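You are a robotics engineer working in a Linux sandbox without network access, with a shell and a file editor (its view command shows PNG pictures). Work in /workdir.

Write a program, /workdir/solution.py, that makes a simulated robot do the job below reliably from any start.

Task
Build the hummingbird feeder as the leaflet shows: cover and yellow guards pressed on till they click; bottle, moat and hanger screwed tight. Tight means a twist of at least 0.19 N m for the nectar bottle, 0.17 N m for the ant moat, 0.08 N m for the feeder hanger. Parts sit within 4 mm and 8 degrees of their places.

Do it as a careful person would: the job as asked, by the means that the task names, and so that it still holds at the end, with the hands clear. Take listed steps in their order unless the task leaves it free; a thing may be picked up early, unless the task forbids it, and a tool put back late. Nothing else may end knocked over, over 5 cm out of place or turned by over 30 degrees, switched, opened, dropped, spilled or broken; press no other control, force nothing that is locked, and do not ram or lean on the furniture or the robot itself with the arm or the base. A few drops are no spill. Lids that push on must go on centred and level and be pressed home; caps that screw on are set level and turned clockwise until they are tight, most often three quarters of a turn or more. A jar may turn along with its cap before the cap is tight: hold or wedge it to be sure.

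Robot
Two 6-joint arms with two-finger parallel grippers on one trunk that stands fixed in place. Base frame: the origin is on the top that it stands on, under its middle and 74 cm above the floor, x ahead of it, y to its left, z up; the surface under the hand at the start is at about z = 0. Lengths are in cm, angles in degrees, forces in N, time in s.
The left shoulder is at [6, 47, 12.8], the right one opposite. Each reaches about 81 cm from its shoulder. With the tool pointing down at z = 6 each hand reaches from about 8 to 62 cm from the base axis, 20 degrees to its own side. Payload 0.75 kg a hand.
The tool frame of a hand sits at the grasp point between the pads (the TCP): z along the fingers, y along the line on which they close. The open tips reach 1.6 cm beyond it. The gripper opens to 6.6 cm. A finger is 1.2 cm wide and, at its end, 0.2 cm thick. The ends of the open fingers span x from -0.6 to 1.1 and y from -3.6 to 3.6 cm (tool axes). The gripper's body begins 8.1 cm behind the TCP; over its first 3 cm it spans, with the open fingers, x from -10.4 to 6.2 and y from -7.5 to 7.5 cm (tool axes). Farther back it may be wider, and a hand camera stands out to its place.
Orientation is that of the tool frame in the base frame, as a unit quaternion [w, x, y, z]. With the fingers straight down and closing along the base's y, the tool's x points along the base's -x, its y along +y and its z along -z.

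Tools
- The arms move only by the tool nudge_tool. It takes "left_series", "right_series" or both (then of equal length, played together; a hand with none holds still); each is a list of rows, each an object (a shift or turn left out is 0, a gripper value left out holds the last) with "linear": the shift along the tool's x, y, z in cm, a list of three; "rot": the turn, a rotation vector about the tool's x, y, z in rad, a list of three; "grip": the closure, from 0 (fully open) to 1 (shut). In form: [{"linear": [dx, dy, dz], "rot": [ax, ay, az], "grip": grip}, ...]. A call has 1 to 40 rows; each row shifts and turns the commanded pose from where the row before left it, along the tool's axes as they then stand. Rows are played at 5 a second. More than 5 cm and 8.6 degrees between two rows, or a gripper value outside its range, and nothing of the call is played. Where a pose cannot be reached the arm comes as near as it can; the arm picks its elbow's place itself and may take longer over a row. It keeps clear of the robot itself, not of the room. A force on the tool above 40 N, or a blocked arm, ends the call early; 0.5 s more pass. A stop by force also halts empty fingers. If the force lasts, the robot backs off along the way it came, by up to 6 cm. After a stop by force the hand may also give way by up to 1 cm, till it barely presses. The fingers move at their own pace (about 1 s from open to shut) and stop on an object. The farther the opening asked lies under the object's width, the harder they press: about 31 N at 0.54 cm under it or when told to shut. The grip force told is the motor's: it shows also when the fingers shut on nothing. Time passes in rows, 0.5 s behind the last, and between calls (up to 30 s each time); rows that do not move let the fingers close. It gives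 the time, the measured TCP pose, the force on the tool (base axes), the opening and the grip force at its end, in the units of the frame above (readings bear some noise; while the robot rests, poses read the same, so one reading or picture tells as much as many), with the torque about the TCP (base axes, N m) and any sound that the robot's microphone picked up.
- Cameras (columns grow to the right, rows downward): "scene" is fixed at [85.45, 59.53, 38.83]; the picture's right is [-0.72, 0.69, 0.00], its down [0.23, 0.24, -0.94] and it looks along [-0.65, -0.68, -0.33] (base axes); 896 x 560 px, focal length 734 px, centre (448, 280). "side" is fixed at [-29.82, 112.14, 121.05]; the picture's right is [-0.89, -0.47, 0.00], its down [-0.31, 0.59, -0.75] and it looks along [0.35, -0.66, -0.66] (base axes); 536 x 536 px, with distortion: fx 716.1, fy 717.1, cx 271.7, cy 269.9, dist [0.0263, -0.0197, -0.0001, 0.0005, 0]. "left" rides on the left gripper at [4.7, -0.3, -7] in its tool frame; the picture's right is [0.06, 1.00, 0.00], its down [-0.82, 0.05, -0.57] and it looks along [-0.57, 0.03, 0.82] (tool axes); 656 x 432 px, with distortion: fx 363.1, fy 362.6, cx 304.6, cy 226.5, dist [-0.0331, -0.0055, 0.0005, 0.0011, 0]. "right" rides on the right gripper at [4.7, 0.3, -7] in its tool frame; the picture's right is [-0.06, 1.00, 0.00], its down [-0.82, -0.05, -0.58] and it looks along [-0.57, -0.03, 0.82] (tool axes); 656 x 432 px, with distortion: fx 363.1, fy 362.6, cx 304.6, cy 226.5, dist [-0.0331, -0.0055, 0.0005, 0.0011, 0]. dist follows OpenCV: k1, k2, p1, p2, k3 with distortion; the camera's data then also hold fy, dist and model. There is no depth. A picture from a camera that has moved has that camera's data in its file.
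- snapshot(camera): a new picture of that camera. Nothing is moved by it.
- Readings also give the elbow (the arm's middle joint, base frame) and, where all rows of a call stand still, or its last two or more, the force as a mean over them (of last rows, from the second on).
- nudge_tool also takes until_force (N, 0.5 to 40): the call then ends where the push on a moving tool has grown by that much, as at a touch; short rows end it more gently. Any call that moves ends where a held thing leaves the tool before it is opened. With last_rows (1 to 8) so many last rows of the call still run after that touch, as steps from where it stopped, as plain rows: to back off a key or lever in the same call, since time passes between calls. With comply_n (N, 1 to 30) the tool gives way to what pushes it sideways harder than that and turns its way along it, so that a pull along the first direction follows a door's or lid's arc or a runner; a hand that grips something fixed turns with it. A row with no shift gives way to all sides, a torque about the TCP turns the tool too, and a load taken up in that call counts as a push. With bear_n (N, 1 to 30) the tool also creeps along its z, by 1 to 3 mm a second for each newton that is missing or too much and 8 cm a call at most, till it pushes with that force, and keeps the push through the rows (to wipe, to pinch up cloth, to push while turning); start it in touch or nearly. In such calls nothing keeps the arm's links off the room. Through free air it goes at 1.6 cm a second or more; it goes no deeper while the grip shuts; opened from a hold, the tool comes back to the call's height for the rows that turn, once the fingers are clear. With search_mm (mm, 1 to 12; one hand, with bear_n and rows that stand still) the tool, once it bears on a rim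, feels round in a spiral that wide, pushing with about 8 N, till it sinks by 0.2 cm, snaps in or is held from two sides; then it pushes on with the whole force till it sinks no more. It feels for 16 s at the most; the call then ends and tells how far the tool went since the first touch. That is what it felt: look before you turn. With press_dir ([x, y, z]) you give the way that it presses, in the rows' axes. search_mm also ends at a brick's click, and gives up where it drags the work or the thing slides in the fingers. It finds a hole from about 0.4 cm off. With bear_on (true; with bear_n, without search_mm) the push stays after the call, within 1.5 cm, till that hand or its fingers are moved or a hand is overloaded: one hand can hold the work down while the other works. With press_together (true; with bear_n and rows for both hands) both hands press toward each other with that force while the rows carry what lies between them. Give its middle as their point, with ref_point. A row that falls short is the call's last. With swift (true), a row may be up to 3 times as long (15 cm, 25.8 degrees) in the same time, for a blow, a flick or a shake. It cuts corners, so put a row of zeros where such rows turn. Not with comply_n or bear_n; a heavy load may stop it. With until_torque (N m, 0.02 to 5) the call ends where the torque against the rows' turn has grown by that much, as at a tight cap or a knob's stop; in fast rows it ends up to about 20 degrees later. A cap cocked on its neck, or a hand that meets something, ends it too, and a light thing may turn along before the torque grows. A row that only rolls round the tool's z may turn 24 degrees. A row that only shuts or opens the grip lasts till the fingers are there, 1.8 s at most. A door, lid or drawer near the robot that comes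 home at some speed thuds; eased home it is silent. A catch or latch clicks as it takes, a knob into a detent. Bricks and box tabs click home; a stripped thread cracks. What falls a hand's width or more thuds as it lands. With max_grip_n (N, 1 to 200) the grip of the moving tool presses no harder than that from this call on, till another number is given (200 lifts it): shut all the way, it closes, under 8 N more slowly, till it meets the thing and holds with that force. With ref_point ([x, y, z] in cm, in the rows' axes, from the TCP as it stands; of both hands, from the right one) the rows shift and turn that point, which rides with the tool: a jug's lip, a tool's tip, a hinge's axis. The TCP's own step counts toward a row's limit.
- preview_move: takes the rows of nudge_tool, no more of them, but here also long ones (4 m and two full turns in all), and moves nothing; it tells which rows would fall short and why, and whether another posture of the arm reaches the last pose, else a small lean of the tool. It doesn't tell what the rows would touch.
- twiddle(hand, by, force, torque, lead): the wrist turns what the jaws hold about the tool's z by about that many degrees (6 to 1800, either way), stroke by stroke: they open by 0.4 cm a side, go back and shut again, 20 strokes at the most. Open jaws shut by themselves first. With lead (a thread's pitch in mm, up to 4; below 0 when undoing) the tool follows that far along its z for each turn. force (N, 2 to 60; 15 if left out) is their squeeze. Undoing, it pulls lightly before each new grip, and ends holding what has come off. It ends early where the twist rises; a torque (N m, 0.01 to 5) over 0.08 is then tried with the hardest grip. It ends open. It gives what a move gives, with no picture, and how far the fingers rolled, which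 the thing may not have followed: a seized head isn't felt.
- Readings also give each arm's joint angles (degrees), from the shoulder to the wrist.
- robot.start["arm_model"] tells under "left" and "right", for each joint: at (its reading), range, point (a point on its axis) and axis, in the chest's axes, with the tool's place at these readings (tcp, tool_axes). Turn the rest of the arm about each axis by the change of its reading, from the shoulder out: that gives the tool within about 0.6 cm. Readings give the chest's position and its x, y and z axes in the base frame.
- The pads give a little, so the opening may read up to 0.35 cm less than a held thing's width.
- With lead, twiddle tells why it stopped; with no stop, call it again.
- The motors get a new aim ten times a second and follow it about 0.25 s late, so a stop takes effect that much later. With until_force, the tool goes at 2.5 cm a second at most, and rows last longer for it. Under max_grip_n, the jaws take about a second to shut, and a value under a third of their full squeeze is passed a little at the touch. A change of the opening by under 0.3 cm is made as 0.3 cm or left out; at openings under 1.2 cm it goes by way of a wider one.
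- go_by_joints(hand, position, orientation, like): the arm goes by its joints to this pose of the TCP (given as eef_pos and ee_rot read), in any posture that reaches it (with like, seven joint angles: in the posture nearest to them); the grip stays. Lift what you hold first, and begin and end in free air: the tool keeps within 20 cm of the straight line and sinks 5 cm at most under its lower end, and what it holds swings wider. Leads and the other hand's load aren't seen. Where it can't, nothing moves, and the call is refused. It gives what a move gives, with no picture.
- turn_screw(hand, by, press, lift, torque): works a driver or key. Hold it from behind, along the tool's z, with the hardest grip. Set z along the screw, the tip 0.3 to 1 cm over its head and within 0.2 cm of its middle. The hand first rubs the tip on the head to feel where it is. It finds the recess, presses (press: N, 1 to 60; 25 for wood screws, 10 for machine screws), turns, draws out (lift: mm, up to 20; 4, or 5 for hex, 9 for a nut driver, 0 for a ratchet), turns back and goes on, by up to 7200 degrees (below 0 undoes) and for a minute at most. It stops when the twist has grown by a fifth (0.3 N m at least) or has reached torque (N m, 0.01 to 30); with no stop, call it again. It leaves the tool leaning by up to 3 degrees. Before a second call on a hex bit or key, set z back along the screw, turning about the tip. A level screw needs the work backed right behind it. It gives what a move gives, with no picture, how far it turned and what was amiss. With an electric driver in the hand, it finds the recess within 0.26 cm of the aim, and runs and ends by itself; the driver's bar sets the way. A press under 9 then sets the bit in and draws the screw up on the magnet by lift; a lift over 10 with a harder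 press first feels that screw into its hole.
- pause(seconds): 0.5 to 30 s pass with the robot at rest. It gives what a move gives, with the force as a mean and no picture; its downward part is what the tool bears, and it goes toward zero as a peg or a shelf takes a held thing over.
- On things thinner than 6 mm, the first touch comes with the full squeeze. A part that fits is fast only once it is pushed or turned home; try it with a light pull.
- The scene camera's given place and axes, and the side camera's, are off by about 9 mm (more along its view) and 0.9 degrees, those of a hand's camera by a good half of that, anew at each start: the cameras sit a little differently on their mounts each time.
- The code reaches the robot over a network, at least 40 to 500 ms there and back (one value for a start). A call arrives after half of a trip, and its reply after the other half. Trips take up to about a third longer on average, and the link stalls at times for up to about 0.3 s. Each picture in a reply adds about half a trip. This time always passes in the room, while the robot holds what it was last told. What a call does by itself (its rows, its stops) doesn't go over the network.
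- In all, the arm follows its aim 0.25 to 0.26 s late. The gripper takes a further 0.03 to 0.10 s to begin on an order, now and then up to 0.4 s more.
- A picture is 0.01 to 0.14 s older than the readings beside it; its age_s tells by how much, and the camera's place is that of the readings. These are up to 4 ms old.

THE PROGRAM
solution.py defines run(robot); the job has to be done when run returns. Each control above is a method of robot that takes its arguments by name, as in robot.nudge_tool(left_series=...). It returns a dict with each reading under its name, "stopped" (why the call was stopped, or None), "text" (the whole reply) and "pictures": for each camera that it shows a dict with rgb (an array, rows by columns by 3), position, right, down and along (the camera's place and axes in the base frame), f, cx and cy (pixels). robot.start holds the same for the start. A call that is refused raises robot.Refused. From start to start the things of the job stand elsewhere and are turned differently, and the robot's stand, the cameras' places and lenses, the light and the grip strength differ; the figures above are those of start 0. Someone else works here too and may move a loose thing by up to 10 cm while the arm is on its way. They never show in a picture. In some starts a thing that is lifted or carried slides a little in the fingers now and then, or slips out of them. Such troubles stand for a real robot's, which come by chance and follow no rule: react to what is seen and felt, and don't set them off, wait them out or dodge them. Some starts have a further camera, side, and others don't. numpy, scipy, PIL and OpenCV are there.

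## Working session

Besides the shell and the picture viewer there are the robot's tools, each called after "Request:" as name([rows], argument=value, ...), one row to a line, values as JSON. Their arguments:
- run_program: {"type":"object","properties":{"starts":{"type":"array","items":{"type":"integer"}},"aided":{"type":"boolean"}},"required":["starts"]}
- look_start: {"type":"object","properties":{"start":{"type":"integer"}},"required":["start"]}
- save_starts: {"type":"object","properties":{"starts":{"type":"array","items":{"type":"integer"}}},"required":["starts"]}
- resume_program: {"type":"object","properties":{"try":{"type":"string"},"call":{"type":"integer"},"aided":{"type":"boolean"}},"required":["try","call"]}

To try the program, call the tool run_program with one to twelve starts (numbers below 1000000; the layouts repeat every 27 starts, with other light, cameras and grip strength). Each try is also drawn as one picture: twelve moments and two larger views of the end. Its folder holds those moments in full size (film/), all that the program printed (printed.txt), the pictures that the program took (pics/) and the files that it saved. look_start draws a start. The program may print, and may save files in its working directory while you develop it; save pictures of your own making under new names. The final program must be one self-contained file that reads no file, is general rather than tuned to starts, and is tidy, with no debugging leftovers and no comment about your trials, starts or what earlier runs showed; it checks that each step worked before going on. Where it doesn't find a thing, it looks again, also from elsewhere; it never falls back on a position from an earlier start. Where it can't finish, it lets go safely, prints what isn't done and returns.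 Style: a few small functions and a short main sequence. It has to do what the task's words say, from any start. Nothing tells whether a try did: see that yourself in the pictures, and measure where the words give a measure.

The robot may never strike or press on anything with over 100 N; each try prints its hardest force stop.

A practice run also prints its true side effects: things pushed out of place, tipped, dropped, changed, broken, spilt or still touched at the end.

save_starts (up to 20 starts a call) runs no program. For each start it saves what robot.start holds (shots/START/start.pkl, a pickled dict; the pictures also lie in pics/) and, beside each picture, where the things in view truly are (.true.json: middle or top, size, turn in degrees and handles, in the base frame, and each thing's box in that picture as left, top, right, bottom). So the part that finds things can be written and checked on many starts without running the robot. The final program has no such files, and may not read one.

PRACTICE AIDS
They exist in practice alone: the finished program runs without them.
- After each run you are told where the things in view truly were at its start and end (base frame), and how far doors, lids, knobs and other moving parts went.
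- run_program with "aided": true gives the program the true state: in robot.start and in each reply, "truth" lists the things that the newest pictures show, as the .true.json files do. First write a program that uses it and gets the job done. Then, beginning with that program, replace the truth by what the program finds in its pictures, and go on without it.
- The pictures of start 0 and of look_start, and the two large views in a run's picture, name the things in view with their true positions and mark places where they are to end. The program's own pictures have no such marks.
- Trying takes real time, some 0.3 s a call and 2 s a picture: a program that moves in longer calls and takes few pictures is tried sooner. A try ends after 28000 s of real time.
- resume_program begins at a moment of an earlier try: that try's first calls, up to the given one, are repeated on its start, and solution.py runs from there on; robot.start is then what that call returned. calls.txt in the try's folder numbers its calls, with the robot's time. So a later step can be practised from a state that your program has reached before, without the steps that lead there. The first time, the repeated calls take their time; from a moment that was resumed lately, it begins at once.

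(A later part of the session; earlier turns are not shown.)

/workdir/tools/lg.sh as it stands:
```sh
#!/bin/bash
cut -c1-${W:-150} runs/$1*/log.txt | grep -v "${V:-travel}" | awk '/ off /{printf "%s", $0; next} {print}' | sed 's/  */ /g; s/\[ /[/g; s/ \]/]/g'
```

Request:
run_program(starts=[27,29,30,31,32,33,34,35,36,37,38,39], aided=true)

```text
start 27: the program ran to its end; ended at 566 s after 517 calls; force stops 0; side effects: none; picture: runs/032_start27/film.png
truly, at the start (base frame, cm): feeder basin middle [29.5, -3.5, 1.5], turned -90.0 degrees; perch ring middle [28.4, -23.7, 0.8], turned -83.0 degrees; plastic flower middle [8.8, -0.9, 0.8], turned -61.0 degrees; plastic flower middle [30.2, 23.9, 1.5], turned -89.0 degrees; plastic flower middle [21.9, 16.1, 1.5], turned 48.0 degrees; plastic flower middle [12.1, -7.6, 0.8], turned 31.0 degrees; feeder cover middle [44.5, -14.0, 1.6], turned -90.0 degrees; bee guard middle [36.4, 37.3, 0.8], turned 127.0 degrees; bee guard middle [24.3, 28.4, 1.5], turned -4.0 degrees; bee guard middle [19.1, 3.7, 0.8], turned 107.0 degrees; bee guard middle [39.4, -4.5, 0.8], turned -81.0 degrees; nectar bottle middle [50.5, 16.3, 2.7], turned -98.0 degrees; ant moat middle [39.5, 21.2, 2.7], turned -90.0 degrees; feeder hanger middle [48.3, 2.9, 1.1], turned 153.0 degrees; bottle board middle [39.5, 20.0, 1.2], turned -90.0 degrees; flower board middle [26.7, 20.6, 0.8], turned -89.0 degrees
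truly, at the end (base frame, cm): feeder basin middle [29.2, -3.9, 1.5], turned -89.0 degrees; perch ring middle [29.0, -3.8, 1.5], turned -65.0 degrees; plastic flower middle [8.8, -0.9, 0.8], turned -61.0 degrees; plastic flower middle [30.2, 23.9, 1.5], turned -89.0 degrees; plastic flower middle [21.9, 16.1, 1.5], turned 48.0 degrees; plastic flower middle [12.1, -7.6, 0.8], turned 31.0 degrees; feeder cover middle [36.9, -6.3, 3.3], turned -77.0 degrees; bee guard middle [36.4, 37.3, 0.8], turned 127.0 degrees; bee guard middle [24.3, 28.4, 1.5], turned -4.0 degrees; bee guard middle [19.1, 3.7, 0.8], turned 107.0 degrees; bee guard middle [38.3, -4.5, 0.8], turned -88.0 degrees; nectar bottle middle [50.5, 16.3, 2.7], turned -98.0 degrees; ant moat middle [39.5, 21.2, 2.7], turned -90.0 degrees; feeder hanger middle [48.3, 2.9, 1.1], turned 153.0 degrees; flower board middle [26.7, 20.6, 0.8], turned -89.0 degrees; bottle board middle [39.5, 20.0, 1.2], turned -90.0 degrees
Trouble: the perch ring is not where it was.
Trouble: stopped (right hand): the held thing left the tool; the commanded pose is now the measured one.
Trouble: the cover is not to be found.
Trouble: the cover is not to be found.
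Trouble: the cover is not to be found.
halted

start 29: the program ran to its end; ended at 1182 s after 874 calls; force stops 0; side effects: none; picture: runs/032_start29/film.png
truly, at the start (base frame, cm): feeder basin middle [29.5, -3.5, 1.5], turned -90.0 degrees; perch ring middle [28.0, -24.5, 0.8], turned -71.0 degrees; plastic flower middle [8.3, 1.1, 0.8], turned 159.0 degrees; plastic flower middle [30.5, 24.3, 1.5], turned -90.0 degrees; plastic flower middle [24.3, 10.0, 1.5], turned 45.0 degrees; plastic flower middle [25.0, 16.1, 1.5], turned 121.0 degrees; feeder cover middle [44.5, -14.0, 1.6], turned -90.0 degrees; bee guard middle [22.6, 39.8, 0.8], turned -154.0 degrees; bee guard middle [41.9, -4.3, 0.8], turned -128.0 degrees; bee guard middle [22.0, 24.1, 1.5], turned -117.0 degrees; bee guard middle [29.7, 37.2, 0.8], turned -80.0 degrees; nectar bottle middle [49.3, 3.1, 2.7], turned 81.0 degrees; ant moat middle [40.0, 19.1, 2.7], turned -94.0 degrees; feeder hanger middle [14.1, -7.9, 1.1], turned -54.0 degrees; bottle board middle [39.9, 17.9, 1.2], turned -94.0 degrees; flower board middle [27.0, 21.0, 0.8], turned -90.0 degrees
truly, at the end (base frame, cm): feeder basin middle [29.1, -2.5, 1.5], turned -93.0 degrees; perch ring middle [29.0, -2.5, 1.5], turned -46.0 degrees; plastic flower middle [29.0, -7.5, 4.4], turned 102.0 degrees; plastic flower middle [34.1, -2.5, 4.4], turned -57.0 degrees; plastic flower middle [29.1, 2.5, 4.4], turned 43.0 degrees; plastic flower middle [24.1, -2.5, 4.4], turned 106.0 degrees; feeder cover middle [29.1, -2.5, 4.0], turned -46.0 degrees; bee guard middle [24.1, -2.4, 5.6], turned -117.0 degrees; bee guard middle [34.1, -2.5, 5.6], turned -131.0 degrees; bee guard middle [29.0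, -7.5, 5.6], turned 155.0 degrees; bee guard middle [29.1, 2.5, 5.6], turned -117.0 degrees; nectar bottle middle [29.1, -2.5, 10.3], turned 151.0 degrees; ant moat middle [29.1, -2.5, 17.9], turned -111.0 degrees; feeder hanger middle [29.1, -2.5, 20.9], turned 163.0 degrees; flower board middle [27.0, 21.1, 0.8], turned -90.0 degrees; bottle board middle [39.9, 17.9, 1.2], turned -94.0 degrees
The feeder is built.

start 30: the program ran to its end; ended at 1945 s after 1277 calls; force stops 0; side effects: none; picture: runs/032_start30/film.png
truly, at the start (base frame, cm): feeder basin middle [22.0, -2.9, 1.5], turned -71.0 degrees; perch ring middle [25.6, -24.3, 0.8], turned -98.0 degrees; plastic flower middle [17.6, 18.7, 1.5], turned -168.0 degrees; plastic flower middle [25.4, 23.8, 1.5], turned -88.0 degrees; plastic flower middle [26.6, 12.4, 1.5], turned 167.0 degrees; plastic flower middle [22.5, 42.0, 0.8], turned -148.0 degrees; feeder cover middle [39.5, -14.0, 1.6], turned -90.0 degrees; bee guard middle [8.5, 17.1, 0.8], turned -124.0 degrees; bee guard middle [4.6, 24.4, 0.8], turned 162.0 degrees; bee guard middle [45.2, 9.3, 0.8], turned -64.0 degrees; bee guard middle [22.2, 29.2, 1.5], turned 138.0 degrees; nectar bottle middle [38.2, 2.2, 2.7], turned -101.0 degrees; ant moat middle [36.7, 21.9, 2.7], turned -81.0 degrees; feeder hanger middle [36.1, 38.0, 1.1], turned 2.0 degrees; bird feeder leaflet middle [58.9, 1.7, 13.3], turned -87.0 degrees; bottle board middle [36.8, 20.7, 1.2], turned -81.0 degrees
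truly, at the end (base frame, cm): feeder basin middle [21.4, -3.0, 1.5], turned -81.0 degrees; perch ring middle [21.4, -3.0, 1.5], turned -69.0 degrees; plastic flower middle [19.2, -7.6, 4.4], turned -132.0 degrees; plastic flower middle [23.6, 1.5, 4.4], turned -117.0 degrees; plastic flower middle [25.9, -5.2, 4.4], turned 110.0 degrees; plastic flower middle [16.9, -0.8, 4.4], turned 172.0 degrees; feeder cover middle [21.4, -3.0, 4.0], turned -71.0 degrees; bee guard middle [25.9, -5.2, 5.6], turned -124.0 degrees; bee guard middle [19.2, -7.5, 5.6], turned 65.0 degrees; bee guard middle [23.6, 1.5, 5.6], turned -87.0 degrees; bee guard middle [16.9, -0.8, 5.6], turned 132.0 degrees; nectar bottle middle [21.4, -3.0, 10.3], turned 149.0 degrees; ant moat middle [21.4, -3.0, 17.9], turned -111.0 degrees; feeder hanger middle [21.4, -3.0, 20.9], turned -9.0 degrees; flower board middle [22.0, 20.5, 0.8], turned -88.0 degrees; bottle board middle [36.8, 20.7, 1.2], turned -81.0 degrees
Trouble: the flower does not sit right.
Trouble: the flower does not go on.
Trouble: stopped (left hand): the held thing left the tool; the commanded pose is now the measured one.
The feeder is built.

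start 31: the program ran to its end; ended at 1667 s after 1029 calls; force stops 0; side effects: none; picture: runs/032_start31/film.png
truly, at the start (base frame, cm): feeder basin middle [29.5, -3.5, 1.5], turned -90.0 degrees; perch ring middle [31.1, -23.0, 0.8], turned -74.0 degrees; plastic flower middle [10.9, 22.5, 0.8], turned -173.0 degrees; plastic flower middle [30.8, 24.9, 1.5], turned -90.0 degrees; plastic flower middle [16.7, -5.8, 0.8], turned -83.0 degrees; plastic flower middle [50.7, 1.9, 0.8], turned 94.0 degrees; feeder cover middle [44.5, -14.0, 1.6], turned -90.0 degrees; bee guard middle [14.9, 8.3, 0.8], turned 60.0 degrees; bee guard middle [48.6, 32.3, 0.8], turned -157.0 degrees; bee guard middle [18.9, 4.6, 0.8], turned -82.0 degrees; bee guard middle [46.2, 2.6, 0.8], turned -82.0 degrees; nectar bottle middle [41.0, 11.5, 7.4], turned -90.0 degrees; ant moat middle [41.0, 20.2, 2.7], turned -90.0 degrees; feeder hanger middle [48.6, 14.3, 1.1], turned 43.0 degrees; bottle board middle [41.0, 19.0, 1.2], turned -90.0 degrees; flower board middle [27.3, 21.6, 0.8], turned -90.0 degrees
truly, at the end (base frame, cm): feeder basin middle [29.8, -2.3, 1.5], turned -89.0 degrees; perch ring middle [29.8, -2.3, 1.5], turned -43.0 degrees; plastic flower middle [29.7, 2.7, 4.4], turned -163.0 degrees; plastic flower middle [29.9, -7.2, 4.4], turned -104.0 degrees; plastic flower middle [24.8, -2.4, 4.4], turned -103.0 degrees; plastic flower middle [34.8, -2.1, 4.4], turned 107.0 degrees; feeder cover middle [29.8, -2.3, 4.0], turned -44.0 degrees; bee guard middle [29.9, -7.3, 5.6], turned 52.0 degrees; bee guard middle [29.7, 2.7, 5.6], turned 169.0 degrees; bee guard middle [24.8, -2.4, 5.6], turned -84.0 degrees; bee guard middle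 [34.8, -2.1, 5.6], turned -97.0 degrees; nectar bottle middle [29.8, -2.3, 10.3], turned -100.0 degrees; ant moat middle [29.8, -2.3, 17.9], turned -119.0 degrees; feeder hanger middle [29.8, -2.3, 20.9], turned 90.0 degrees; flower board middle [27.2, 21.7, 0.8], turned -90.0 degrees; bottle board middle [40.9, 19.1, 1.2], turned -90.0 degrees
Trouble: the cover did not click.
The feeder is built.

start 32: the program ran to its end; ended at 1062 s after 716 calls; force stops 0; side effects: none; picture: runs/032_start32/film.png
truly, at the start (base frame, cm): feeder basin middle [27.5, -13.6, 1.5], turned -95.0 degrees; perch ring middle [28.4, -33.1, 0.8], turned -86.0 degrees; plastic flower middle [18.9, 13.4, 1.1], turned -82.0 degrees; plastic flower middle [30.5, 14.3, 1.5], turned -90.0 degrees; plastic flower middle [38.7, -11.6, 0.8], turned 71.0 degrees; plastic flower middle [27.4, 4.0, 1.5], turned 50.0 degrees; feeder cover middle [44.5, -24.0, 1.6], turned -90.0 degrees; bee guard middle [7.3, -9.0, 0.8], turned 64.0 degrees; bee guard middle [14.5, 11.0, 0.8], turned -59.0 degrees; bee guard middle [49.3, 11.9, 0.8], turned 85.0 degrees; bee guard middle [12.6, -14.7, 0.8], turned 130.0 degrees; nectar bottle middle [50.6, 2.9, 2.7], turned 1.0 degrees; ant moat middle [41.3, 9.4, 2.7], turned -92.0 degrees; feeder hanger middle [40.8, 27.5, 1.1], turned 59.0 degrees; bottle board middle [41.3, 8.2, 1.2], turned -92.0 degrees; flower board middle [27.0, 11.0, 0.8], turned -90.0 degrees
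truly, at the end (base frame, cm): feeder basin middle [27.1, -13.2, 1.5], turned -94.0 degrees; perch ring middle [27.1, -13.1, 1.5], turned -46.0 degrees; plastic flower middle [18.9, 13.4, 1.1], turned -82.0 degrees; plastic flower middle [32.0, -13.3, 4.4], turned -134.0 degrees; plastic flower middle [27.0, -18.2, 4.4], turned 74.0 degrees; plastic flower middle [27.1, -8.2, 4.4], turned 44.0 degrees; feeder cover middle [27.1, -13.2, 4.0], turned -46.0 degrees; bee guard middle [7.3, -9.0, 0.8], turned 64.0 degrees; bee guard middle [14.5, 11.0, 0.8], turned -59.0 degrees; bee guard middle [49.3, 11.9, 0.8], turned 85.0 degrees; bee guard middle [12.6, -14.7, 0.8], turned 130.0 degrees; nectar bottle middle [50.6, 2.9, 2.7], turned 1.0 degrees; ant moat middle [41.3, 9.4, 2.7], turned -92.0 degrees; feeder hanger middle [40.8, 27.5, 1.1], turned 59.0 degrees; flower board middle [26.9, 11.1, 0.8], turned -90.0 degrees; bottle board middle [41.3, 8.2, 1.2], turned -92.0 degrees
Trouble: the cover did not click.
Trouble: no hand can get at the flower.
Trouble: no hand can get at the flower.
Trouble: no hand can get at the flower.
Trouble: no hand can get at the flower.
halted

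start 33: the program ran to its end; ended at 1045 s after 839 calls; force stops 0; side effects: none; picture: runs/032_start33/film.png
truly, at the start (base frame, cm): feeder basin middle [27.3, -2.4, 1.5], turned -97.0 degrees; perch ring middle [29.1, -27.4, 0.8], turned -82.0 degrees; plastic flower middle [12.2, 8.6, 0.8], turned -148.0 degrees; plastic flower middle [30.5, 24.3, 1.5], turned -90.0 degrees; plastic flower middle [31.3, 10.2, 1.5], turned 58.0 degrees; plastic flower middle [22.5, 21.2, 1.5], turned 134.0 degrees; feeder cover middle [44.5, -14.0, 1.6], turned -90.0 degrees; bee guard middle [39.3, 34.5, 0.8], turned -151.0 degrees; bee guard middle [44.2, 33.8, 0.8], turned 135.0 degrees; bee guard middle [22.8, 10.1, 1.5], turned -21.0 degrees; bee guard middle [17.5, 27.3, 0.8], turned 22.0 degrees; nectar bottle middle [45.0, 9.0, 7.4], turned -153.0 degrees; ant moat middle [42.2, 19.7, 2.7], turned -91.0 degrees; feeder hanger middle [23.0, 41.0, 1.1], turned -31.0 degrees; bottle board middle [42.2, 18.5, 1.2], turned -91.0 degrees; flower board middle [27.0, 21.0, 0.8], turned -90.0 degrees
truly, at the end (base frame, cm): feeder basin middle [27.2, -2.1, 1.5], turned -96.0 degrees; perch ring middle [27.3, -2.0, 1.5], turned -48.0 degrees; plastic flower middle [26.9, -7.1, 4.4], turned 177.0 degrees; plastic flower middle [27.4, 3.0, 4.4], turned -107.0 degrees; plastic flower middle [32.1, -2.3, 4.4], turned 72.0 degrees; plastic flower middle [22.2, -1.8, 4.4], turned 163.0 degrees; feeder cover middle [27.2, -2.1, 4.0], turned -48.0 degrees; bee guard middle [32.2, -2.3, 5.6], turned -156.0 degrees; bee guard middle [22.2, -1.8, 5.6], turned 79.0 degrees; bee guard middle [27.4, 2.9, 5.6], turned -19.0 degrees; bee guard middle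 [17.5, 27.3, 0.8], turned 22.0 degrees; nectar bottle middle [45.0, 9.0, 7.4], turned -153.0 degrees; ant moat middle [42.2, 19.7, 2.7], turned -91.0 degrees; feeder hanger middle [23.0, 41.0, 1.1], turned -31.0 degrees; flower board middle [26.8, 21.3, 0.8], turned -90.0 degrees; bottle board middle [42.2, 18.5, 1.2], turned -91.0 degrees
Trouble: no hand can get at the bee guard.
Trouble: no hand can get at the bee guard.
Trouble: no hand can get at the bee guard.
Trouble: no hand can get at the bee guard.
Trouble: no hand can get at the bee guard.
halted

start 34: the program ran to its end; ended at 626 s after 475 calls; force stops 0; side effects: none; picture: runs/032_start34/film.png
truly, at the start (base frame, cm): feeder basin middle [28.4, -3.1, 1.5], turned -94.0 degrees; perch ring middle [31.8, -24.6, 0.8], turned -98.0 degrees; plastic flower middle [50.0, 35.9, 0.8], turned -42.0 degrees; plastic flower middle [29.9, 26.1, 1.5], turned -85.0 degrees; plastic flower middle [10.1, 21.2, 0.8], turned -125.0 degrees; plastic flower middle [32.9, 43.6, 0.8], turned 68.0 degrees; feeder cover middle [44.5, -14.0, 1.6], turned -90.0 degrees; bee guard middle [50.9, 26.4, 0.8], turned 138.0 degrees; bee guard middle [15.2, 29.7, 0.8], turned 127.0 degrees; bee guard middle [10.2, 2.2, 0.8], turned 85.0 degrees; bee guard middle [40.7, -4.2, 0.8], turned -73.0 degrees; nectar bottle middle [40.6, -0.9, 2.7], turned -115.0 degrees; ant moat middle [40.9, 19.7, 2.7], turned -85.0 degrees; feeder hanger middle [42.7, 29.2, 1.8], turned 22.0 degrees; flower board middle [26.7, 22.5, 0.8], turned -85.0 degrees; bottle board middle [41.0, 18.5, 1.2], turned -85.0 degrees
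truly, at the end (base frame, cm): feeder basin middle [28.5, -2.9, 1.5], turned -93.0 degrees; perch ring middle [28.5, -2.9, 2.6], turned -67.0 degrees; plastic flower middle [50.0, 35.9, 0.8], turned -42.0 degrees; plastic flower middle [29.9, 26.1, 1.5], turned -85.0 degrees; plastic flower middle [10.1, 21.2, 0.8], turned -125.0 degrees; plastic flower middle [32.9, 43.6, 0.8], turned 68.0 degrees; feeder cover middle [44.5, -14.0, 1.6], turned -90.0 degrees; bee guard middle [50.9, 26.4, 0.8], turned 138.0 degrees; bee guard middle [15.2, 29.7, 0.8], turned 127.0 degrees; bee guard middle [10.2, 2.2, 0.8], turned 85.0 degrees; bee guard middle [40.7, -4.2, 0.8], turned -73.0 degrees; nectar bottle middle [41.0, -0.3, 2.7], turned -113.0 degrees; ant moat middle [40.9, 19.7, 2.7], turned -85.0 degrees; feeder hanger middle [42.7, 29.2, 1.8], turned 22.0 degrees; flower board middle [26.7, 22.5, 0.8], turned -85.0 degrees; bottle board middle [41.0, 18.5, 1.2], turned -85.0 degrees
Trouble: the perch ring does not sit right.
Trouble: the perch ring is not to be found.
Trouble: the perch ring is not to be found.
Trouble: the perch ring is not to be found.
Trouble: the perch ring is not to be found.
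halted

start 35: the program ran to its end; ended at 1424 s after 980 calls; force stops 0; side effects: none; picture: runs/032_start35/film.png
truly, at the start (base frame, cm): feeder basin middle [27.5, -10.0, 1.5], turned -74.0 degrees; perch ring middle [27.8, -31.0, 0.8], turned -106.0 degrees; plastic flower middle [16.8, 13.0, 0.8], turned 93.0 degrees; plastic flower middle [30.5, 19.3, 1.5], turned -90.0 degrees; plastic flower middle [11.3, 15.2, 0.8], turned -57.0 degrees; plastic flower middle [49.5, 1.5, 0.8], turned -162.0 degrees; feeder cover middle [44.5, -19.0, 1.6], turned -90.0 degrees; bee guard middle [12.9, 1.6, 0.8], turned 84.0 degrees; bee guard middle [20.6, 0.8, 0.8], turned 40.0 degrees; bee guard middle [27.6, 32.7, 0.8], turned -85.0 degrees; bee guard middle [48.9, 9.4, 0.8], turned 19.0 degrees; nectar bottle middle [38.1, 29.0, 2.7], turned 128.0 degrees; ant moat middle [41.0, 15.2, 2.7], turned -90.0 degrees; feeder hanger middle [41.2, -5.6, 1.1], turned -33.0 degrees; flower board middle [27.0, 16.0, 0.8], turned -90.0 degrees; bottle board middle [41.0, 14.0, 1.2], turned -90.0 degrees
truly, at the end (base frame, cm): feeder basin middle [27.2, -10.8, 1.5], turned -76.0 degrees; perch ring middle [27.2, -10.9, 1.5], turned -79.0 degrees; plastic flower middle [23.1, -8.0, 4.4], turned 86.0 degrees; plastic flower middle [30.0, -6.7, 4.4], turned -107.0 degrees; plastic flower middle [24.4, -14.9, 4.4], turned -93.0 degrees; plastic flower middle [31.3, -13.6, 4.4], turned -114.0 degrees; feeder cover middle [27.2, -10.8, 4.0], turned -79.0 degrees; bee guard middle [23.1, -8.0, 5.6], turned 60.0 degrees; bee guard middle [30.0, -6.7, 5.6], turned 23.0 degrees; bee guard middle [31.4, -13.6, 5.6], turned -40.0 degrees; bee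 guard middle [24.4, -15.0, 5.6], turned -6.0 degrees; nectar bottle middle [27.2, -10.8, 10.3], turned 46.0 degrees; ant moat middle [27.2, -10.8, 17.9], turned -86.0 degrees; feeder hanger middle [27.2, -10.8, 20.9], turned 59.0 degrees; flower board middle [26.9, 16.1, 0.8], turned -90.0 degrees; bottle board middle [41.0, 14.0, 1.2], turned -90.0 degrees
Trouble: the cover is not where it was.
The feeder is built.

start 36: the program ran to its end; ended at 787 s after 698 calls; force stops 0; side effects: none; picture: runs/032_start36/film.png
truly, at the start (base frame, cm): feeder basin middle [27.4, -1.1, 1.5], turned -90.0 degrees; perch ring middle [32.1, -26.8, 0.8], turned -99.0 degrees; plastic flower middle [18.3, 43.0, 0.8], turned 112.0 degrees; plastic flower middle [29.4, 25.0, 1.5], turned -92.0 degrees; plastic flower middle [31.7, 15.2, 1.5], turned 126.0 degrees; plastic flower middle [13.0, 11.6, 0.8], turned -165.0 degrees; feeder cover middle [44.5, -14.0, 1.6], turned -90.0 degrees; bee guard middle [7.0, 8.7, 0.8], turned -137.0 degrees; bee guard middle [12.5, 21.8, 0.8], turned 84.0 degrees; bee guard middle [38.7, -4.1, 0.8], turned 51.0 degrees; bee guard middle [24.1, 26.2, 1.5], turned -87.0 degrees; nectar bottle middle [40.9, 38.9, 2.7], turned -50.0 degrees; ant moat middle [41.5, 17.9, 2.7], turned -80.0 degrees; feeder hanger middle [27.9, 40.5, 1.1], turned -29.0 degrees; flower board middle [25.8, 21.8, 0.8], turned -92.0 degrees; bottle board middle [41.7, 16.8, 1.2], turned -80.0 degrees
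truly, at the end (base frame, cm): feeder basin middle [27.3, -0.6, 1.5], turned -89.0 degrees; perch ring middle [27.2, -0.6, 1.5], turned -47.0 degrees; plastic flower middle [18.3, 43.0, 0.8], turned 112.0 degrees; plastic flower middle [27.4, 4.4, 4.4], turned -107.0 degrees; plastic flower middle [32.3, -0.7, 4.4], turned 120.0 degrees; plastic flower middle [22.3, -0.5, 4.4], turned -119.0 degrees; feeder cover middle [27.3, -0.6, 4.0], turned -46.0 degrees; bee guard middle [7.0, 8.7, 0.8], turned -137.0 degrees; bee guard middle [12.5, 21.8, 0.8], turned 84.0 degrees; bee guard middle [38.7, -4.1, 0.8], turned 51.0 degrees; bee guard middle [24.1, 26.3, 1.5], turned -87.0 degrees; nectar bottle middle [40.9, 38.9, 2.7], turned -50.0 degrees; ant moat middle [41.5, 17.9, 2.7], turned -80.0 degrees; feeder hanger middle [27.9, 40.5, 1.1], turned -29.0 degrees; flower board middle [25.8, 22.0, 0.8], turned -91.0 degrees; bottle board middle [41.7, 16.8, 1.2], turned -80.0 degrees
Trouble: the left arm cannot go there.
Trouble: the left arm cannot go there.
Trouble: the left arm cannot go there.
Trouble: the left arm cannot go there.
Trouble: the left arm cannot go there.
halted

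start 37: the program ran to its end; ended at 803 s after 679 calls; force stops 0; side effects: none; picture: runs/032_start37/film.png
truly, at the start (base frame, cm): feeder basin middle [27.3, -4.1, 1.5], turned -87.0 degrees; perch ring middle [28.6, -26.1, 0.8], turned -86.0 degrees; plastic flower middle [8.3, 19.7, 0.8], turned -22.0 degrees; plastic flower middle [30.5, 23.6, 1.5], turned -87.0 degrees; plastic flower middle [27.6, 6.4, 0.8], turned 148.0 degrees; plastic flower middle [14.3, 20.9, 0.8], turned -161.0 degrees; feeder cover middle [44.5, -14.0, 1.6], turned -90.0 degrees; bee guard middle [50.8, 36.0, 0.8], turned 58.0 degrees; bee guard middle [27.5, 39.7, 0.8], turned -119.0 degrees; bee guard middle [10.5, 7.4, 0.8], turned 81.0 degrees; bee guard middle [48.1, 27.6, 0.8], turned -59.0 degrees; nectar bottle middle [48.5, 9.9, 2.7], turned -10.0 degrees; ant moat middle [41.0, 20.2, 2.7], turned -90.0 degrees; feeder hanger middle [37.9, 33.0, 1.1], turned 143.0 degrees; flower board middle [27.2, 20.1, 0.8], turned -87.0 degrees; bottle board middle [41.0, 19.0, 1.2], turned -90.0 degrees
truly, at the end (base frame, cm): feeder basin middle [27.2, -4.1, 1.5], turned -90.0 degrees; perch ring middle [27.2, -4.1, 1.5], turned -60.0 degrees; plastic flower middle [25.8, -8.9, 4.4], turned -106.0 degrees; plastic flower middle [22.3, -2.7, 4.4], turned -91.0 degrees; plastic flower middle [27.6, 6.4, 0.8], turned 148.0 degrees; plastic flower middle [28.5, 0.8, 4.4], turned -151.0 degrees; feeder cover middle [27.2, -4.1, 4.0], turned -61.0 degrees; bee guard middle [50.8, 36.0, 0.8], turned 58.0 degrees; bee guard middle [27.5, 39.7, 0.8], turned -119.0 degrees; bee guard middle [10.5, 7.4, 0.8], turned 81.0 degrees; bee guard middle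 [48.1, 27.6, 0.8], turned -59.0 degrees; nectar bottle middle [48.5, 9.9, 2.7], turned -10.0 degrees; ant moat middle [41.0, 20.2, 2.7], turned -90.0 degrees; feeder hanger middle [37.9, 33.0, 1.1], turned 143.0 degrees; flower board middle [27.1, 20.2, 0.8], turned -86.0 degrees; bottle board middle [41.0, 19.0, 1.2], turned -90.0 degrees
Trouble: no hand can get at the flower.
Trouble: no hand can get at the flower.
Trouble: no hand can get at the flower.
Trouble: no hand can get at the flower.
Trouble: no hand can get at the flower.
halted

start 38: the program ran to its end; ended at 2091 s after 1398 calls; force stops 0; side effects: none; picture: runs/032_start38/film.png
truly, at the start (base frame, cm): feeder basin middle [27.5, -6.2, 1.5], turned -92.0 degrees; perch ring middle [27.3, -28.6, 0.8], turned -101.0 degrees; plastic flower middle [24.7, 32.0, 0.8], turned -173.0 degrees; plastic flower middle [30.5, 19.3, 1.5], turned -90.0 degrees; plastic flower middle [46.8, -2.2, 0.8], turned 171.0 degrees; plastic flower middle [23.9, 23.8, 1.5], turned 73.0 degrees; feeder cover middle [44.5, -19.0, 1.6], turned -90.0 degrees; bee guard middle [16.6, 8.7, 0.8], turned -176.0 degrees; bee guard middle [48.7, 17.6, 0.8], turned 144.0 degrees; bee guard middle [37.1, -4.1, 0.8], turned 164.0 degrees; bee guard middle [34.5, 21.9, 0.8], turned 137.0 degrees; nectar bottle middle [50.5, 6.2, 4.6], turned -101.0 degrees; ant moat middle [41.0, 15.2, 2.7], turned -90.0 degrees; feeder hanger middle [43.0, 31.7, 1.1], turned -15.0 degrees; flower board middle [27.0, 16.0, 0.8], turned -90.0 degrees; bottle board middle [41.0, 14.0, 1.2], turned -90.0 degrees
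truly, at the end (base frame, cm): feeder basin middle [27.8, -6.1, 1.5], turned -100.0 degrees; perch ring middle [27.8, -6.0, 1.5], turned -75.0 degrees; plastic flower middle [32.0, -8.9, 4.4], turned -2.0 degrees; plastic flower middle [23.7, -3.2, 4.4], turned -106.0 degrees; plastic flower middle [25.1, -10.2, 4.4], turned -168.0 degrees; plastic flower middle [30.6, -1.9, 4.4], turned 53.0 degrees; feeder cover middle [27.8, -6.1, 4.0], turned -79.0 degrees; bee guard middle [25.0, -10.2, 5.6], turned -161.0 degrees; bee guard middle [30.7, -1.9, 5.6], turned 119.0 degrees; bee guard middle [32.0, -8.9, 5.6], turned 155.0 degrees; bee guard middle [23.7, -3.2, 5.6], turned 103.0 degrees; nectar bottle middle [27.8, -6.1, 10.3], turned 177.0 degrees; ant moat middle [27.8, -6.1, 17.9], turned -108.0 degrees; feeder hanger middle [27.8, -6.1, 20.9], turned -94.0 degrees; flower board middle [27.0, 16.2, 0.8], turned -90.0 degrees; bottle board middle [40.9, 14.0, 1.2], turned -90.0 degrees
Trouble: the cover did not click.
Trouble: the cover did not click.
Trouble: the cover is not where it was.
Trouble: the cover did not click.
The feeder is built.

start 39: the program ran to its end; ended at 707 s after 494 calls; force stops 0; side effects: none; picture: runs/032_start39/film.png
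truly, at the start (base frame, cm): feeder basin middle [28.5, -6.1, 1.5], turned -85.0 degrees; perch ring middle [30.8, -26.8, 0.8], turned -91.0 degrees; plastic flower middle [21.9, 40.6, 0.8], turned 46.0 degrees; plastic flower middle [30.5, 24.3, 1.5], turned -90.0 degrees; plastic flower middle [31.2, 5.1, 0.8], turned 176.0 degrees; plastic flower middle [43.0, 36.5, 0.8], turned 29.0 degrees; feeder cover middle [44.5, -14.0, 1.6], turned -90.0 degrees; bee guard middle [24.8, 5.4, 0.8], turned 42.0 degrees; bee guard middle [39.3, 2.2, 0.8], turned -135.0 degrees; bee guard middle [47.3, 7.9, 0.8], turned -78.0 degrees; bee guard middle [48.7, 28.5, 0.8], turned 160.0 degrees; nectar bottle middle [10.1, 9.7, 2.7], turned -7.0 degrees; ant moat middle [40.5, 19.0, 2.7], turned -92.0 degrees; feeder hanger middle [49.6, 21.2, 1.1], turned -48.0 degrees; bottle board middle [40.5, 17.8, 1.2], turned -92.0 degrees; flower board middle [27.0, 21.0, 0.8], turned -90.0 degrees
truly, at the end (base frame, cm): feeder basin middle [28.4, -6.4, 1.5], turned -85.0 degrees; perch ring middle [28.4, -6.3, 1.5], turned -67.0 degrees; plastic flower middle [21.9, 40.6, 0.8], turned 46.0 degrees; plastic flower middle [30.5, 24.3, 1.5], turned -90.0 degrees; plastic flower middle [31.2, 5.1, 0.8], turned 176.0 degrees; plastic flower middle [43.0, 36.5, 0.8], turned 29.0 degrees; feeder cover middle [44.5, -14.0, 1.6], turned -90.0 degrees; bee guard middle [24.8, 5.4, 0.8], turned 42.0 degrees; bee guard middle [39.3, 2.2, 0.8], turned -135.0 degrees; bee guard middle [47.3, 7.9, 0.8], turned -78.0 degrees; bee guard middle [48.7, 28.5, 0.8], turned 160.0 degrees; nectar bottle middle [10.1, 9.7, 2.7], turned -7.0 degrees; ant moat middle [40.5, 19.0, 2.7], turned -92.0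 degrees; feeder hanger middle [49.6, 21.2, 1.1], turned -48.0 degrees; flower board middle [27.0, 21.0, 0.8], turned -90.0 degrees; bottle board middle [40.5, 17.8, 1.2], turned -92.0 degrees
Trouble: the perch ring does not sit right.
Trouble: the perch ring is not where it was.
Trouble: the perch ring is not to be found.
Trouble: the perch ring is not to be found.
Trouble: the perch ring is not to be found.
halted
```

```bash
cd /workdir; for s in 34 39; do echo == $s; W=130 V="travel\|stock \(flo\|bee\|nec\|ant\|han\|bas\|cov\)\|calib\|^ *\[\| off " tools/lg.sh 032_start$s | head -50; done
```

```text
== 34
stock perch ring 0.76 [31.38 -24.28 0.75] 0.00
== CP 81 t101 todo 8 03:44
inspect basin 0.84 moved [-0.03 0.04 -0.] tilt 0.00 at [27.91 -2.77 1.51] ERR [-0.49 0.33 0.01] t0 y0
== CP 87 t129 todo 7 03:44
inspect perch ring 0.77 moved [0.01 -0.02 0.03] tilt 0.00 at [31.39 -24.3 0.78] ERR [-0.41 0.3 -0.02] t0 y0
plan perch ring right pitch 0 cost 0.05 stop None
 confirm perch ring 0.80 [0.02 0.02 0.05 -0. -0. -0.08] ERR [-0.39 0.32 0.02] t0 y0
 at grasp [-0.1 0.05 -0.05 -0. -0.23 -0.1] [-0.1 1.3 1.2]
 gripped 0.42 33.1 [1. 2.5 5.2]
 slide [0. 0. 0.] 0.70 310
 hold perch ring gap 0.42 ERR [-0.35 0.19 0.08] t0 y0
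 slide [0. 0. 0.] 0.66 310
 hold perch ring gap 0.42 ERR [-0.51 0.23 0.04] t0 y0
 locate basin 0.43 [0.02 0.06 -0.02] ERR [-0.47 0.39 -0.01] t0 y0
 goal ERR [-0.47 0.39 0.01] t0 y0
 lower 0.50 [0.01 0.1 0.57] 1.10
 lower 0.00 [0.03 0.21 0.15] 1.90
 left at 2.65 0
SEEN perch ring 0.12 [0.07 0.13 0.] 2.14 ERR [-0.47 0.27 -1.15] t11 y0
TROUBLE the perch ring does not sit right
== CP 122 t173 todo 7 03:45
 locate basin 0.44 [0.1 0.11 0.03] ERR [-0.45 0.43 0.04] t0 y0
TROUBLE the perch ring is not to be found
== CP 214 t289 todo 7 03:48
 locate basin 0.45 [0.07 0.15 0.04] ERR [-0.44 0.44 0.04] t0 y0
TROUBLE the perch ring is not to be found
== CP 296 t395 todo 7 03:50
 locate basin 0.39 [0.07 0.07 0.02] ERR [-0.44 0.37 0.02] t0 y0
TROUBLE the perch ring is not to be found
== CP 387 t512 todo 7 03:53
 locate basin 0.44 [-0.04 0.12 -0.01] ERR [-0.52 0.46 -0.] t0 y0
TROUBLE the perch ring is not to be found
== CP 475 t625 todo 7 03:55
== 39
stock perch ring 0.66 [30.32 -26.84 0.77] 0.00
== CP 81 t111 todo 8 03:42
inspect basin 0.89 moved [-0.02 0.05 -0.02] tilt 0.00 at [27.96 -6.13 1.49] ERR [-0.54 -0.03 -0.01] t0 y0
== CP 87 t139 todo 7 03:42
inspect perch ring 0.70 moved [-0. -0.02 -0.] tilt 0.00 at [30.31 -26.85 0.77] ERR [-0.49 -0.05 -0.03] t0 y0
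plan perch ring right pitch 0 cost 0.03 stop None
 confirm perch ring 0.82 [0.08 0.04 0.06 -0. -0. 0.19] ERR [-0.41 -0.02 0.02] t0 y0
 at grasp [-0.02 0.01 -0.01 -0.16 -0.39 0.13] [0.8 -0.3 1.2]
 gripped 0.40 32.4 [-0.7 -0.9 2.1]
 slide [0. 0. 0.] 0.62 364
 hold perch ring gap 0.40 ERR [-0.13 0.31 0.05] t0 y0
 slide [-0.02 0. 0.] 0.67 364
 hold perch ring gap 0.40 ERR [-0.32 0.43 0.04] t0 y0
 locate basin 0.30 [-0. 0.02 -0.02] ERR [-0.54 -0.01 -0.03] t0 y0
 goal ERR [-0.54 -0.01 -0.01] t0 y0
 lower 0.50 [-0.03 0.09 0.51] 2.40
 lower 0.00 [0.03 0.15 0.19] 2.10
 left at 2.69 0
SEEN perch ring 0.21 [-0.11 -0.02 -0.06] 2.08 ERR [-0.53 0.09 -0.11] t0 y0
TROUBLE the perch ring does not sit right
== CP 123 t187 todo 7 03:44
 locate basin 0.47 [0.06 0.06 0.02] ERR [-0.57 0.01 0.01] t0 y0
inspect perch ring 0.31 moved [-0.05 -0.11 0.05] tilt 0.00 at [27.82 -6.32 1.44] ERR [-0.58 -0.02 -0.06] t0 y0
TROUBLE the perch ring is not where it was
== CP 233 t341 todo 7 03:47
 locate basin 0.52 [0.04 0.06 0.] ERR [-0.57 0.02 -0.01] t0 y0
TROUBLE the perch ring is not to be found
== CP 318 t459 todo 7 03:50
 locate basin 0.46 [-0.01 0.03 0.01] ERR [-0.57 -0.01 -0.] t0 y0
TROUBLE the perch ring is not to be found
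== CP 409 t586 todo 7 03:53
 locate basin 0.48 [0.04 0.04 -0.] ERR [-0.53 0.01 -0.01] t0 y0
TROUBLE the perch ring is not to be found
== CP 494 t706 todo 7 03:55
```

```bash
cd /workdir; for s in 29 30 31 35 38; do echo == $s; grep "stroke [12]\|yaws" runs/032_start$s/log.txt | sed 's/  */ /g' | awk '/stroke/{printf "%s %s M%s |", $2,$3,$(NF-1); next}{print}'; done; grep -c "stroke" runs/032_start*/log.txt
```

```text
== 29
1 -54.20 M-0.13 | yaws -50 [-161. 117. 40.]
2 -51.90 M-0.17 | yaws -50 [-163. 119. 40.]
1 142.80 M-0.17 | yaws -51 [-163. 102. 58.]
2 -35.10 M-0.19 | yaws -49 [-164. 99. 60.]
1 75.80 M-0.13 | yaws -46 [-163. 98. -81.]
2 -98.50 M-0.08 | yaws -46 [-163. 98. -86.]
== 30
1 100.10 M-0.10 | yaws -66 [-139. 124. 83.]
2 -77.30 M-0.20 | yaws -67 [-141. 127. 83.]
1 102.30 M-0.09 | yaws -71 [-140. 103. 110.]
2 -74.60 M-0.17 | yaws -71 [-140. 100. 113.]
1 77.00 M-0.15 | yaws -71 [-141. 100. 107.]
2 -97.50 M-0.16 | yaws -72 [-140. 100. 103.]
== 31
1 72.70 M-0.19 | yaws -48 [-55. 13. 133.]
2 -103.50 M-0.14 | yaws -50 [-57. 17. 133.]
1 76.70 M-0.13 | yaws -48 [-57. -15. 163.]
2 -101.30 M-0.19 | yaws -47 [-56. -19. 165.]
1 -13.00 M-0.12 | yaws -45 [ -57. -18. -146.]
2 -9.00 M-0.17 | yaws -44 [ -56. -19. -151.]
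== 35
1 14.80 M-0.07 | yaws -78 [ 128. -140. 57.]
2 17.90 M-0.13 | yaws -78 [ 125. -137. 57.]
1 42.00 M-0.09 | yaws -80 [ 125. -129. 51.]
2 -136.30 M-0.14 | yaws -79 [ 126. -133. 53.]
1 4.90 M-0.18 | yaws -80 [ 125. -132. 148.]
2 7.60 M-0.15 | yaws -79 [ 125. -132. 145.]
== 38
1 133.10 M-0.08 | yaws -79 [-102. 91. 75.]
2 -44.30 M-0.06 | yaws -80 [-103. 93. 75.]
1 103.10 M-0.18 | yaws -82 [-104. 79. 92.]
2 -73.60 M-0.18 | yaws -82 [-103. 74. 96.]
1 -27.40 M-0.10 | yaws -80 [-103. 74. 18.]
2 -24.30 M-0.17 | yaws -79 [-104. 75. 14.]
runs/032_start27/log.txt:0
runs/032_start29/log.txt:20
runs/032_start30/log.txt:20
runs/032_start31/log.txt:20
runs/032_start32/log.txt:0
runs/032_start33/log.txt:0
runs/032_start34/log.txt:0
runs/032_start35/log.txt:21
runs/032_start36/log.txt:0
runs/032_start37/log.txt:0
runs/032_start38/log.txt:20
runs/032_start39/log.txt:0
```

```bash
cd /workdir; grep -h "SEEN perch" runs/032*/log.txt | cut -c1-90; cat src/c_view.py; for s in 31 38; do echo == $s; W=110 V="travel\|stock\|calib\|^ *\[\| off " tools/lg.sh 032_start$s | awk '/plan cover/{p=1} /plan flower/{p=0} p' | grep -v "confirm\|at grasp\|goal\|gripped" | head -42 | awk '/bear/{printf "%s",$0; next}{print}'; done
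```

```text
SEEN perch ring 0.41 [-0.53 -0.19  0.18] 0.13 ERR [-0.28 -0.34  0.13] t0 y0
SEEN perch ring 0.37 [-0.09  0.29  0.02] 0.48 ERR [ 0.15  0.08 -0.03] t0 y0
SEEN perch ring 0.42 [-0.14  0.11  0.09] 0.16 ERR [ 0.04 -0.23  0.04] t0 y0
SEEN perch ring 0.41 [-0.03  0.11  0.07] 0.22 ERR [-0.26 -0.07  0.02] t0 y0
SEEN perch ring 0.51 [0.   0.15 0.04] 0.54 ERR [ 0.23  0.32 -0.01] t0 y0
SEEN perch ring 0.42 [ 0.06 -0.37  0.12] 0.81 ERR [-0.6   0.11  0.07] t0 y0
SEEN perch ring 0.12 [0.07 0.13 0.  ] 2.14 ERR [-0.47  0.27 -1.15] t11 y0
SEEN perch ring 0.41 [-0.13 -0.19  0.07] 0.27 ERR [-0.01 -0.62  0.02] t0 y0
SEEN perch ring 0.42 [-0.15  0.19  0.04] 0.19 ERR [-0.14  0.2  -0.01] t0 y0
SEEN perch ring 0.33 [-0.02  0.05  0.15] 0.45 ERR [-0.33  0.11  0.1 ] t0 y0
SEEN perch ring 0.38 [-0.03  0.08  0.13] 0.12 ERR [-0.43 -0.17  0.08] t0 y0
SEEN perch ring 0.21 [-0.11 -0.02 -0.06] 2.08 ERR [-0.53  0.09 -0.11] t0 y0
# ---------------------------------------------------------------- pictures

class View:
    """A hand camera's picture, with the place it was truly taken from."""

    def __init__(self, picture, arm):
        self.arm, self.q, self.gap, self.rgb = arm, arm.joints(), arm.read("finger_gap"), picture["rgb"]
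        self.K = np.array([[picture["f"], 0, picture["cx"]], [0, picture.get("fy", picture["f"]), picture["cy"]], [0, 0, 1]])
        self.dist = np.array(picture.get("dist", np.zeros(5)), float)
        self.told = shift(picture["position"])
        self.told[:3, :3] = Rotation.from_matrix(np.c_[picture["right"], picture["down"], picture["along"]]).as_matrix()
        self.known_edges = {}
        self.locate()

    def place(self, errors):
        return self.arm.correction(self.q, errors) @ self.told @ frame(errors[6:12])

    def locate(self):
        self.T = self.place(self.arm.errors)
        self.eye = self.T[:3, 3]

    def pixels(self, points):
        c = ((points - self.eye) @ self.T[:3, :3]).astype(np.float32)
        depth = np.maximum(c[..., 2], 0.1)
        x, y = c[..., 0] / depth, c[..., 1] / depth
        r2 = np.minimum(x * x + y * y, 2.0)
        k1, k2, p1, p2, k3 = self.dist.tolist()
        (fx, _, cx), (_, fy, cy), _ = self.K.tolist()
        gain = 1 + r2 * (k1 + r2 * (k2 + r2 * k3)) + 2 * np.clip(p1 * y + p2 * x, -0.01, 0.01)
        return np.stack([fx * (x * gain + p2 * r2) + cx, fy * (y * gain + p1 * r2) + cy], -1).clip(-5e3, 5e3)

    def rays(self, pixels):
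        flat = cv2.undistortPoints(np.asarray(pixels, float).reshape(-1, 1, 2), self.K, self.dist)[:, 0]
        return unit(np.c_[flat, np.ones(len(flat))]) @ self.T[:3, :3].T

    def sample(self, image, points):
        """An image's values where a list or a grid of points is seen."""
        pixels = self.pixels(points).reshape(len(points), -1, 2)
        values = [cv2.remap(image, rows, None, cv2.INTER_LINEAR) for rows in np.array_split(pixels, len(points) // 30000 + 1)]
        return np.vstack(values).reshape(points.shape[:-1] + image.shape[2:])

    def wood(self):
        rgb = cv2.GaussianBlur(self.rgb, (0, 0), 1.0).astype(np.float32) + 1
        a, b = np.log(rgb[..., 0] / rgb[..., 1]), np.log(rgb[..., 1] / rgb[..., 2])
        mask = (rgb[..., 1] > 45) & (a > 0.05) & (a < 0.42) & (b > 0.18) & (b < 0.85)
        return cv2.erode(mask.astype(np.uint8), np.ones((7, 7), np.uint8))

    @cached_property
    def clear(self):
        """1 where the hand's own fingers are not in the way."""
        mask = np.ones(self.rgb.shape[:2], np.uint8)
        for side in (-1, 1):
            corners = self.pixels(carry(self.arm.tool_at(self.q), finger_corners(self.gap, side)))
            cv2.fillConvexPoly(mask, cv2.convexHull(corners.astype(np.int32)), 0)
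        return cv2.erode(mask, np.ones((9, 9), np.uint8), borderValue=0)

    @cached_property
    def colours(self):
        """For each colour, how much of it the pixels have; 128 is where it begins."""
        r, g, b = cv2.split(cv2.GaussianBlur(self.rgb.astype(np.float32), (0, 0), 0.6) * self.arm.cast.astype(np.float32))
        red = (r - g - np.abs(g - b)) / (np.abs(r - np.minimum(g, b)) + 25)
        white = np.minimum(b, g) / (np.maximum(r, g) + 12)
        milky = cv2.morphologyEx(white, cv2.MORPH_CLOSE, np.ones((7, 7), np.uint8))
        flush = cv2.GaussianBlur((r - g) / (r + g + 20), (0, 0), 0.6)
        stripe = cv2.morphologyEx(flush, cv2.MORPH_TOPHAT, np.ones((9, 9), np.uint8)) * (milky > 0.58) - 0.03
        levels = {"red": red - 0.36, "yellow": (np.minimum(g, r) - b) / (g + b + 20) - 0.3 * np.maximum(red, 0) - 0.43,
                  "green": (g - np.maximum(r, b)) / (g + r + 20) - 0.05, "white": white - 0.66, "milky": milky - 0.63,
                  "stripe": 3 * stripe, "striped": cv2.blur(np.float32(stripe > 0), (25, 25)) - 0.08,
                  "board": cv2.blur(red, (5, 5))}
        return {name: np.clip(128 + 250 * level, 0, 255).astype(np.uint8) for name, level in levels.items()}

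    def edges(self, colour):
        """Rays along the outlines of a colour."""
        if colour not in self.known_edges:
            level, found = self.colours[colour] - 127.5, [(0, 0)]
            for a, b, step in ((level[:, :-1], level[:, 1:], (1, 0)), (level[:-1], level[1:], (0, 1))):
                i, j = np.nonzero((a * b < 0) & (self.clear[:a.shape[0], :a.shape[1]] > 0))
                found.append(np.c_[j, i] + (a[i, j] / (a[i, j] - b[i, j]))[:, None] * step)
            self.known_edges[colour] = self.rays(np.vstack(found))
        return self.known_edges[colour]

    def creases(self):
        """An image of all sharp changes in the picture: their directions as vectors of twice the angle, 0 elsewhere."""
        tone = np.uint8(110 * np.log(cv2.GaussianBlur(self.rgb, (0, 0), 1.4) / 30 + 1))
        x, y = [cv2.Sobel(tone, cv2.CV_32F, *order) for order in ((1, 0), (0, 1))]
        sharp = (cv2.Canny(tone, 10, 20, L2gradient=True) > 0) * self.clear
        ways = np.dstack([(x * x - y * y).sum(-1), (2 * x * y).sum(-1)])
        return ways * (sharp / (length(ways) + 800))[..., None]

    def share(self, colour, points):
        """How many of the points are in sight, and how many of them show the colour."""
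        seen = self.sample(self.clear, points) > 0
        return seen, seen & (self.sample(self.colours[colour], points) > 127)


def table_grid(corner, size, step, height=0.0):
    x, y = np.meshgrid(corner[0] + step * np.arange(size[0]), corner[1] + step * np.arange(size[1]), indexing="ij")
    return np.stack([x, y, np.full(x.shape, height)], -1).astype(np.float32)
== 31
plan cover right pitch 0 cost 0.01 stop None
 slide [0. 0. 0.] 0.40 393
 hold cover gap 3.70 ERR [-0.38 -0.17 -0.08] t0 y0
 slide [0. 0. 0.] 0.33 393
 hold cover gap 3.70 ERR [-0.22 -0.18 -0.02] t0 y0
 lower 0.48 [-0.07 0.09 0.53] 0.50
 lower 0.00 [-0.02 0.14 0.24] 8.40
 lower -0.25 [-0.01 0.16 0.22] 8.40
 bear 10.01 6.04 bear 15.87 5.92 bear 18.30 5.92 bear 21.50 5.91 bear 25.33 5.89 bear 27.07 5.58 bear 33.24 5.57 left at 2.26 0
TROUBLE the cover did not click
== CP 156 t244 todo 6 03:47
 slide [0.02 -0.47 -1.4] 0.17 393
 hold cover gap 3.72 ERR [-0.25 -0.27 -0.] t3 y0
 slide [-0.04 -0.41 -1.4] 0.18 393
 hold cover gap 3.72 ERR [-0.4 -0.11 -0.09] t3 y0
 lower 0.50 [0.02 0.07 0.54] 0.20
 lower 0.00 [0.06 0.14 0.14] 4.30
 locate perch ring 0.36 [-0. 0.03 -0.] ERR [-0.26 -0.03 -0.05] t0 y0
inspect cover 0.99 moved [0.02 -0.01 0.] tilt 0.00 at [26.11 -25.84 1.59] ERR [-0.39 -0.04 -0.01] t0 y0
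plan cover right pitch 0 cost 0.00 stop None
 slide [0. 0. 0.] 0.38 384
 hold cover gap 3.70 ERR [-0.38 -0.07 -0.02] t0 y0
 slide [0. 0. 0.] 0.32 384
 hold cover gap 3.70 ERR [-0.23 -0.1 -0.04] t0 y0
 lower 0.48 [-0.02 -0.03 0.42] -0.10
 lower 0.00 [0.03 0.05 0.12] 0.50
 bear 3.85 5.80 bear 10.44 5.78 bear 15.43 5.77 bear 18.85 5.64 left at 2.34 1
SEEN cover 0.91 [0.06 0. -0.04] 0.24 ERR [-0.23 0.02 -0.02] t0 y-1
 locate cover 0.87 [0.02 0.03 -0.02] ERR [-0.24 0. 0.] t0 y0
== CP 297 t448 todo 5 03:52
inspect flower 0.76 moved [0.03 0.06 0.] tilt 0.00 at [10.77 22.65 0.79] ERR [-0.13 0.15 -0.01] t0 y0
== 38
plan cover right pitch 0 cost 0.02 stop None
 slide [0. 0. 0.] 0.56 384
 hold cover gap 3.70 ERR [-0.32 -0.16 -0.] t0 y0
 slide [0. 0. 0.] 0.44 384
 hold cover gap 3.70 ERR [-0.39 -0.4 -0.04] t0 y0
 lower 0.48 [0.12 0.16 0.57] 0.10
 lower 0.00 [0.09 0.14 0.22] 7.50
 lower -0.25 [0.09 0.18 0.21] 5.70
 lower -0.50 [0.13 0.27 0.13] 6.80
 bear 12.45 5.99 bear 17.80 5.98 bear 21.91 5.97 bear 24.60 5.90 bear 24.72 5.74 bear 29.22 5.56 bear 33.38 5.55 left at 2.26 0
TROUBLE the cover did not click
== CP 157 t232 todo 6 03:46
 slide [-0.03 -0.44 -2.] 0.29 384
 hold cover gap 3.70 ERR [-0.41 -0.38 -0.02] t3 y0
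 slide [-0.07 -0.38 -2.6] 0.32 384
 hold cover gap 3.70 ERR [-0.31 -0.15 -0.15] t1 y0
 lower 0.50 [0.05 0.01 0.51] -0.20
 lower 0.00 [0. -0.01 0.02] 0.50
 locate perch ring 0.37 [-0.01 0.02 -0.01] ERR [-0.32 -0.15 -0.06] t0 y0
inspect cover 0.92 moved [0.06 -0.03 -0.01] tilt 0.00 at [42.03 -15.95 1.58] ERR [-0.27 -0.05 -0.02] t0 y0
plan cover right pitch 0 cost 0.02 stop None
 slide [0. 0. 0.] 0.56 367
 hold cover gap 3.70 ERR [-0.26 -0.15 -0.01] t0 y0
 slide [0. 0. 0.] 0.44 367
 hold cover gap 3.70 ERR [-0.45 -0.33 -0.03] t0 y0
 lower 0.48 [-0.06 0.07 0.55] 1.30
 lower 0.00 [-0.02 0.16 0.28] 6.50
 bear 8.37 6.18 bear 13.13 6.03 bear 15.52 6.01 bear 20.11 5.93 bear 24.00 5.84 bear 24.35 5.71 bear 28.41 5.57 bear 32.97 5.56
```

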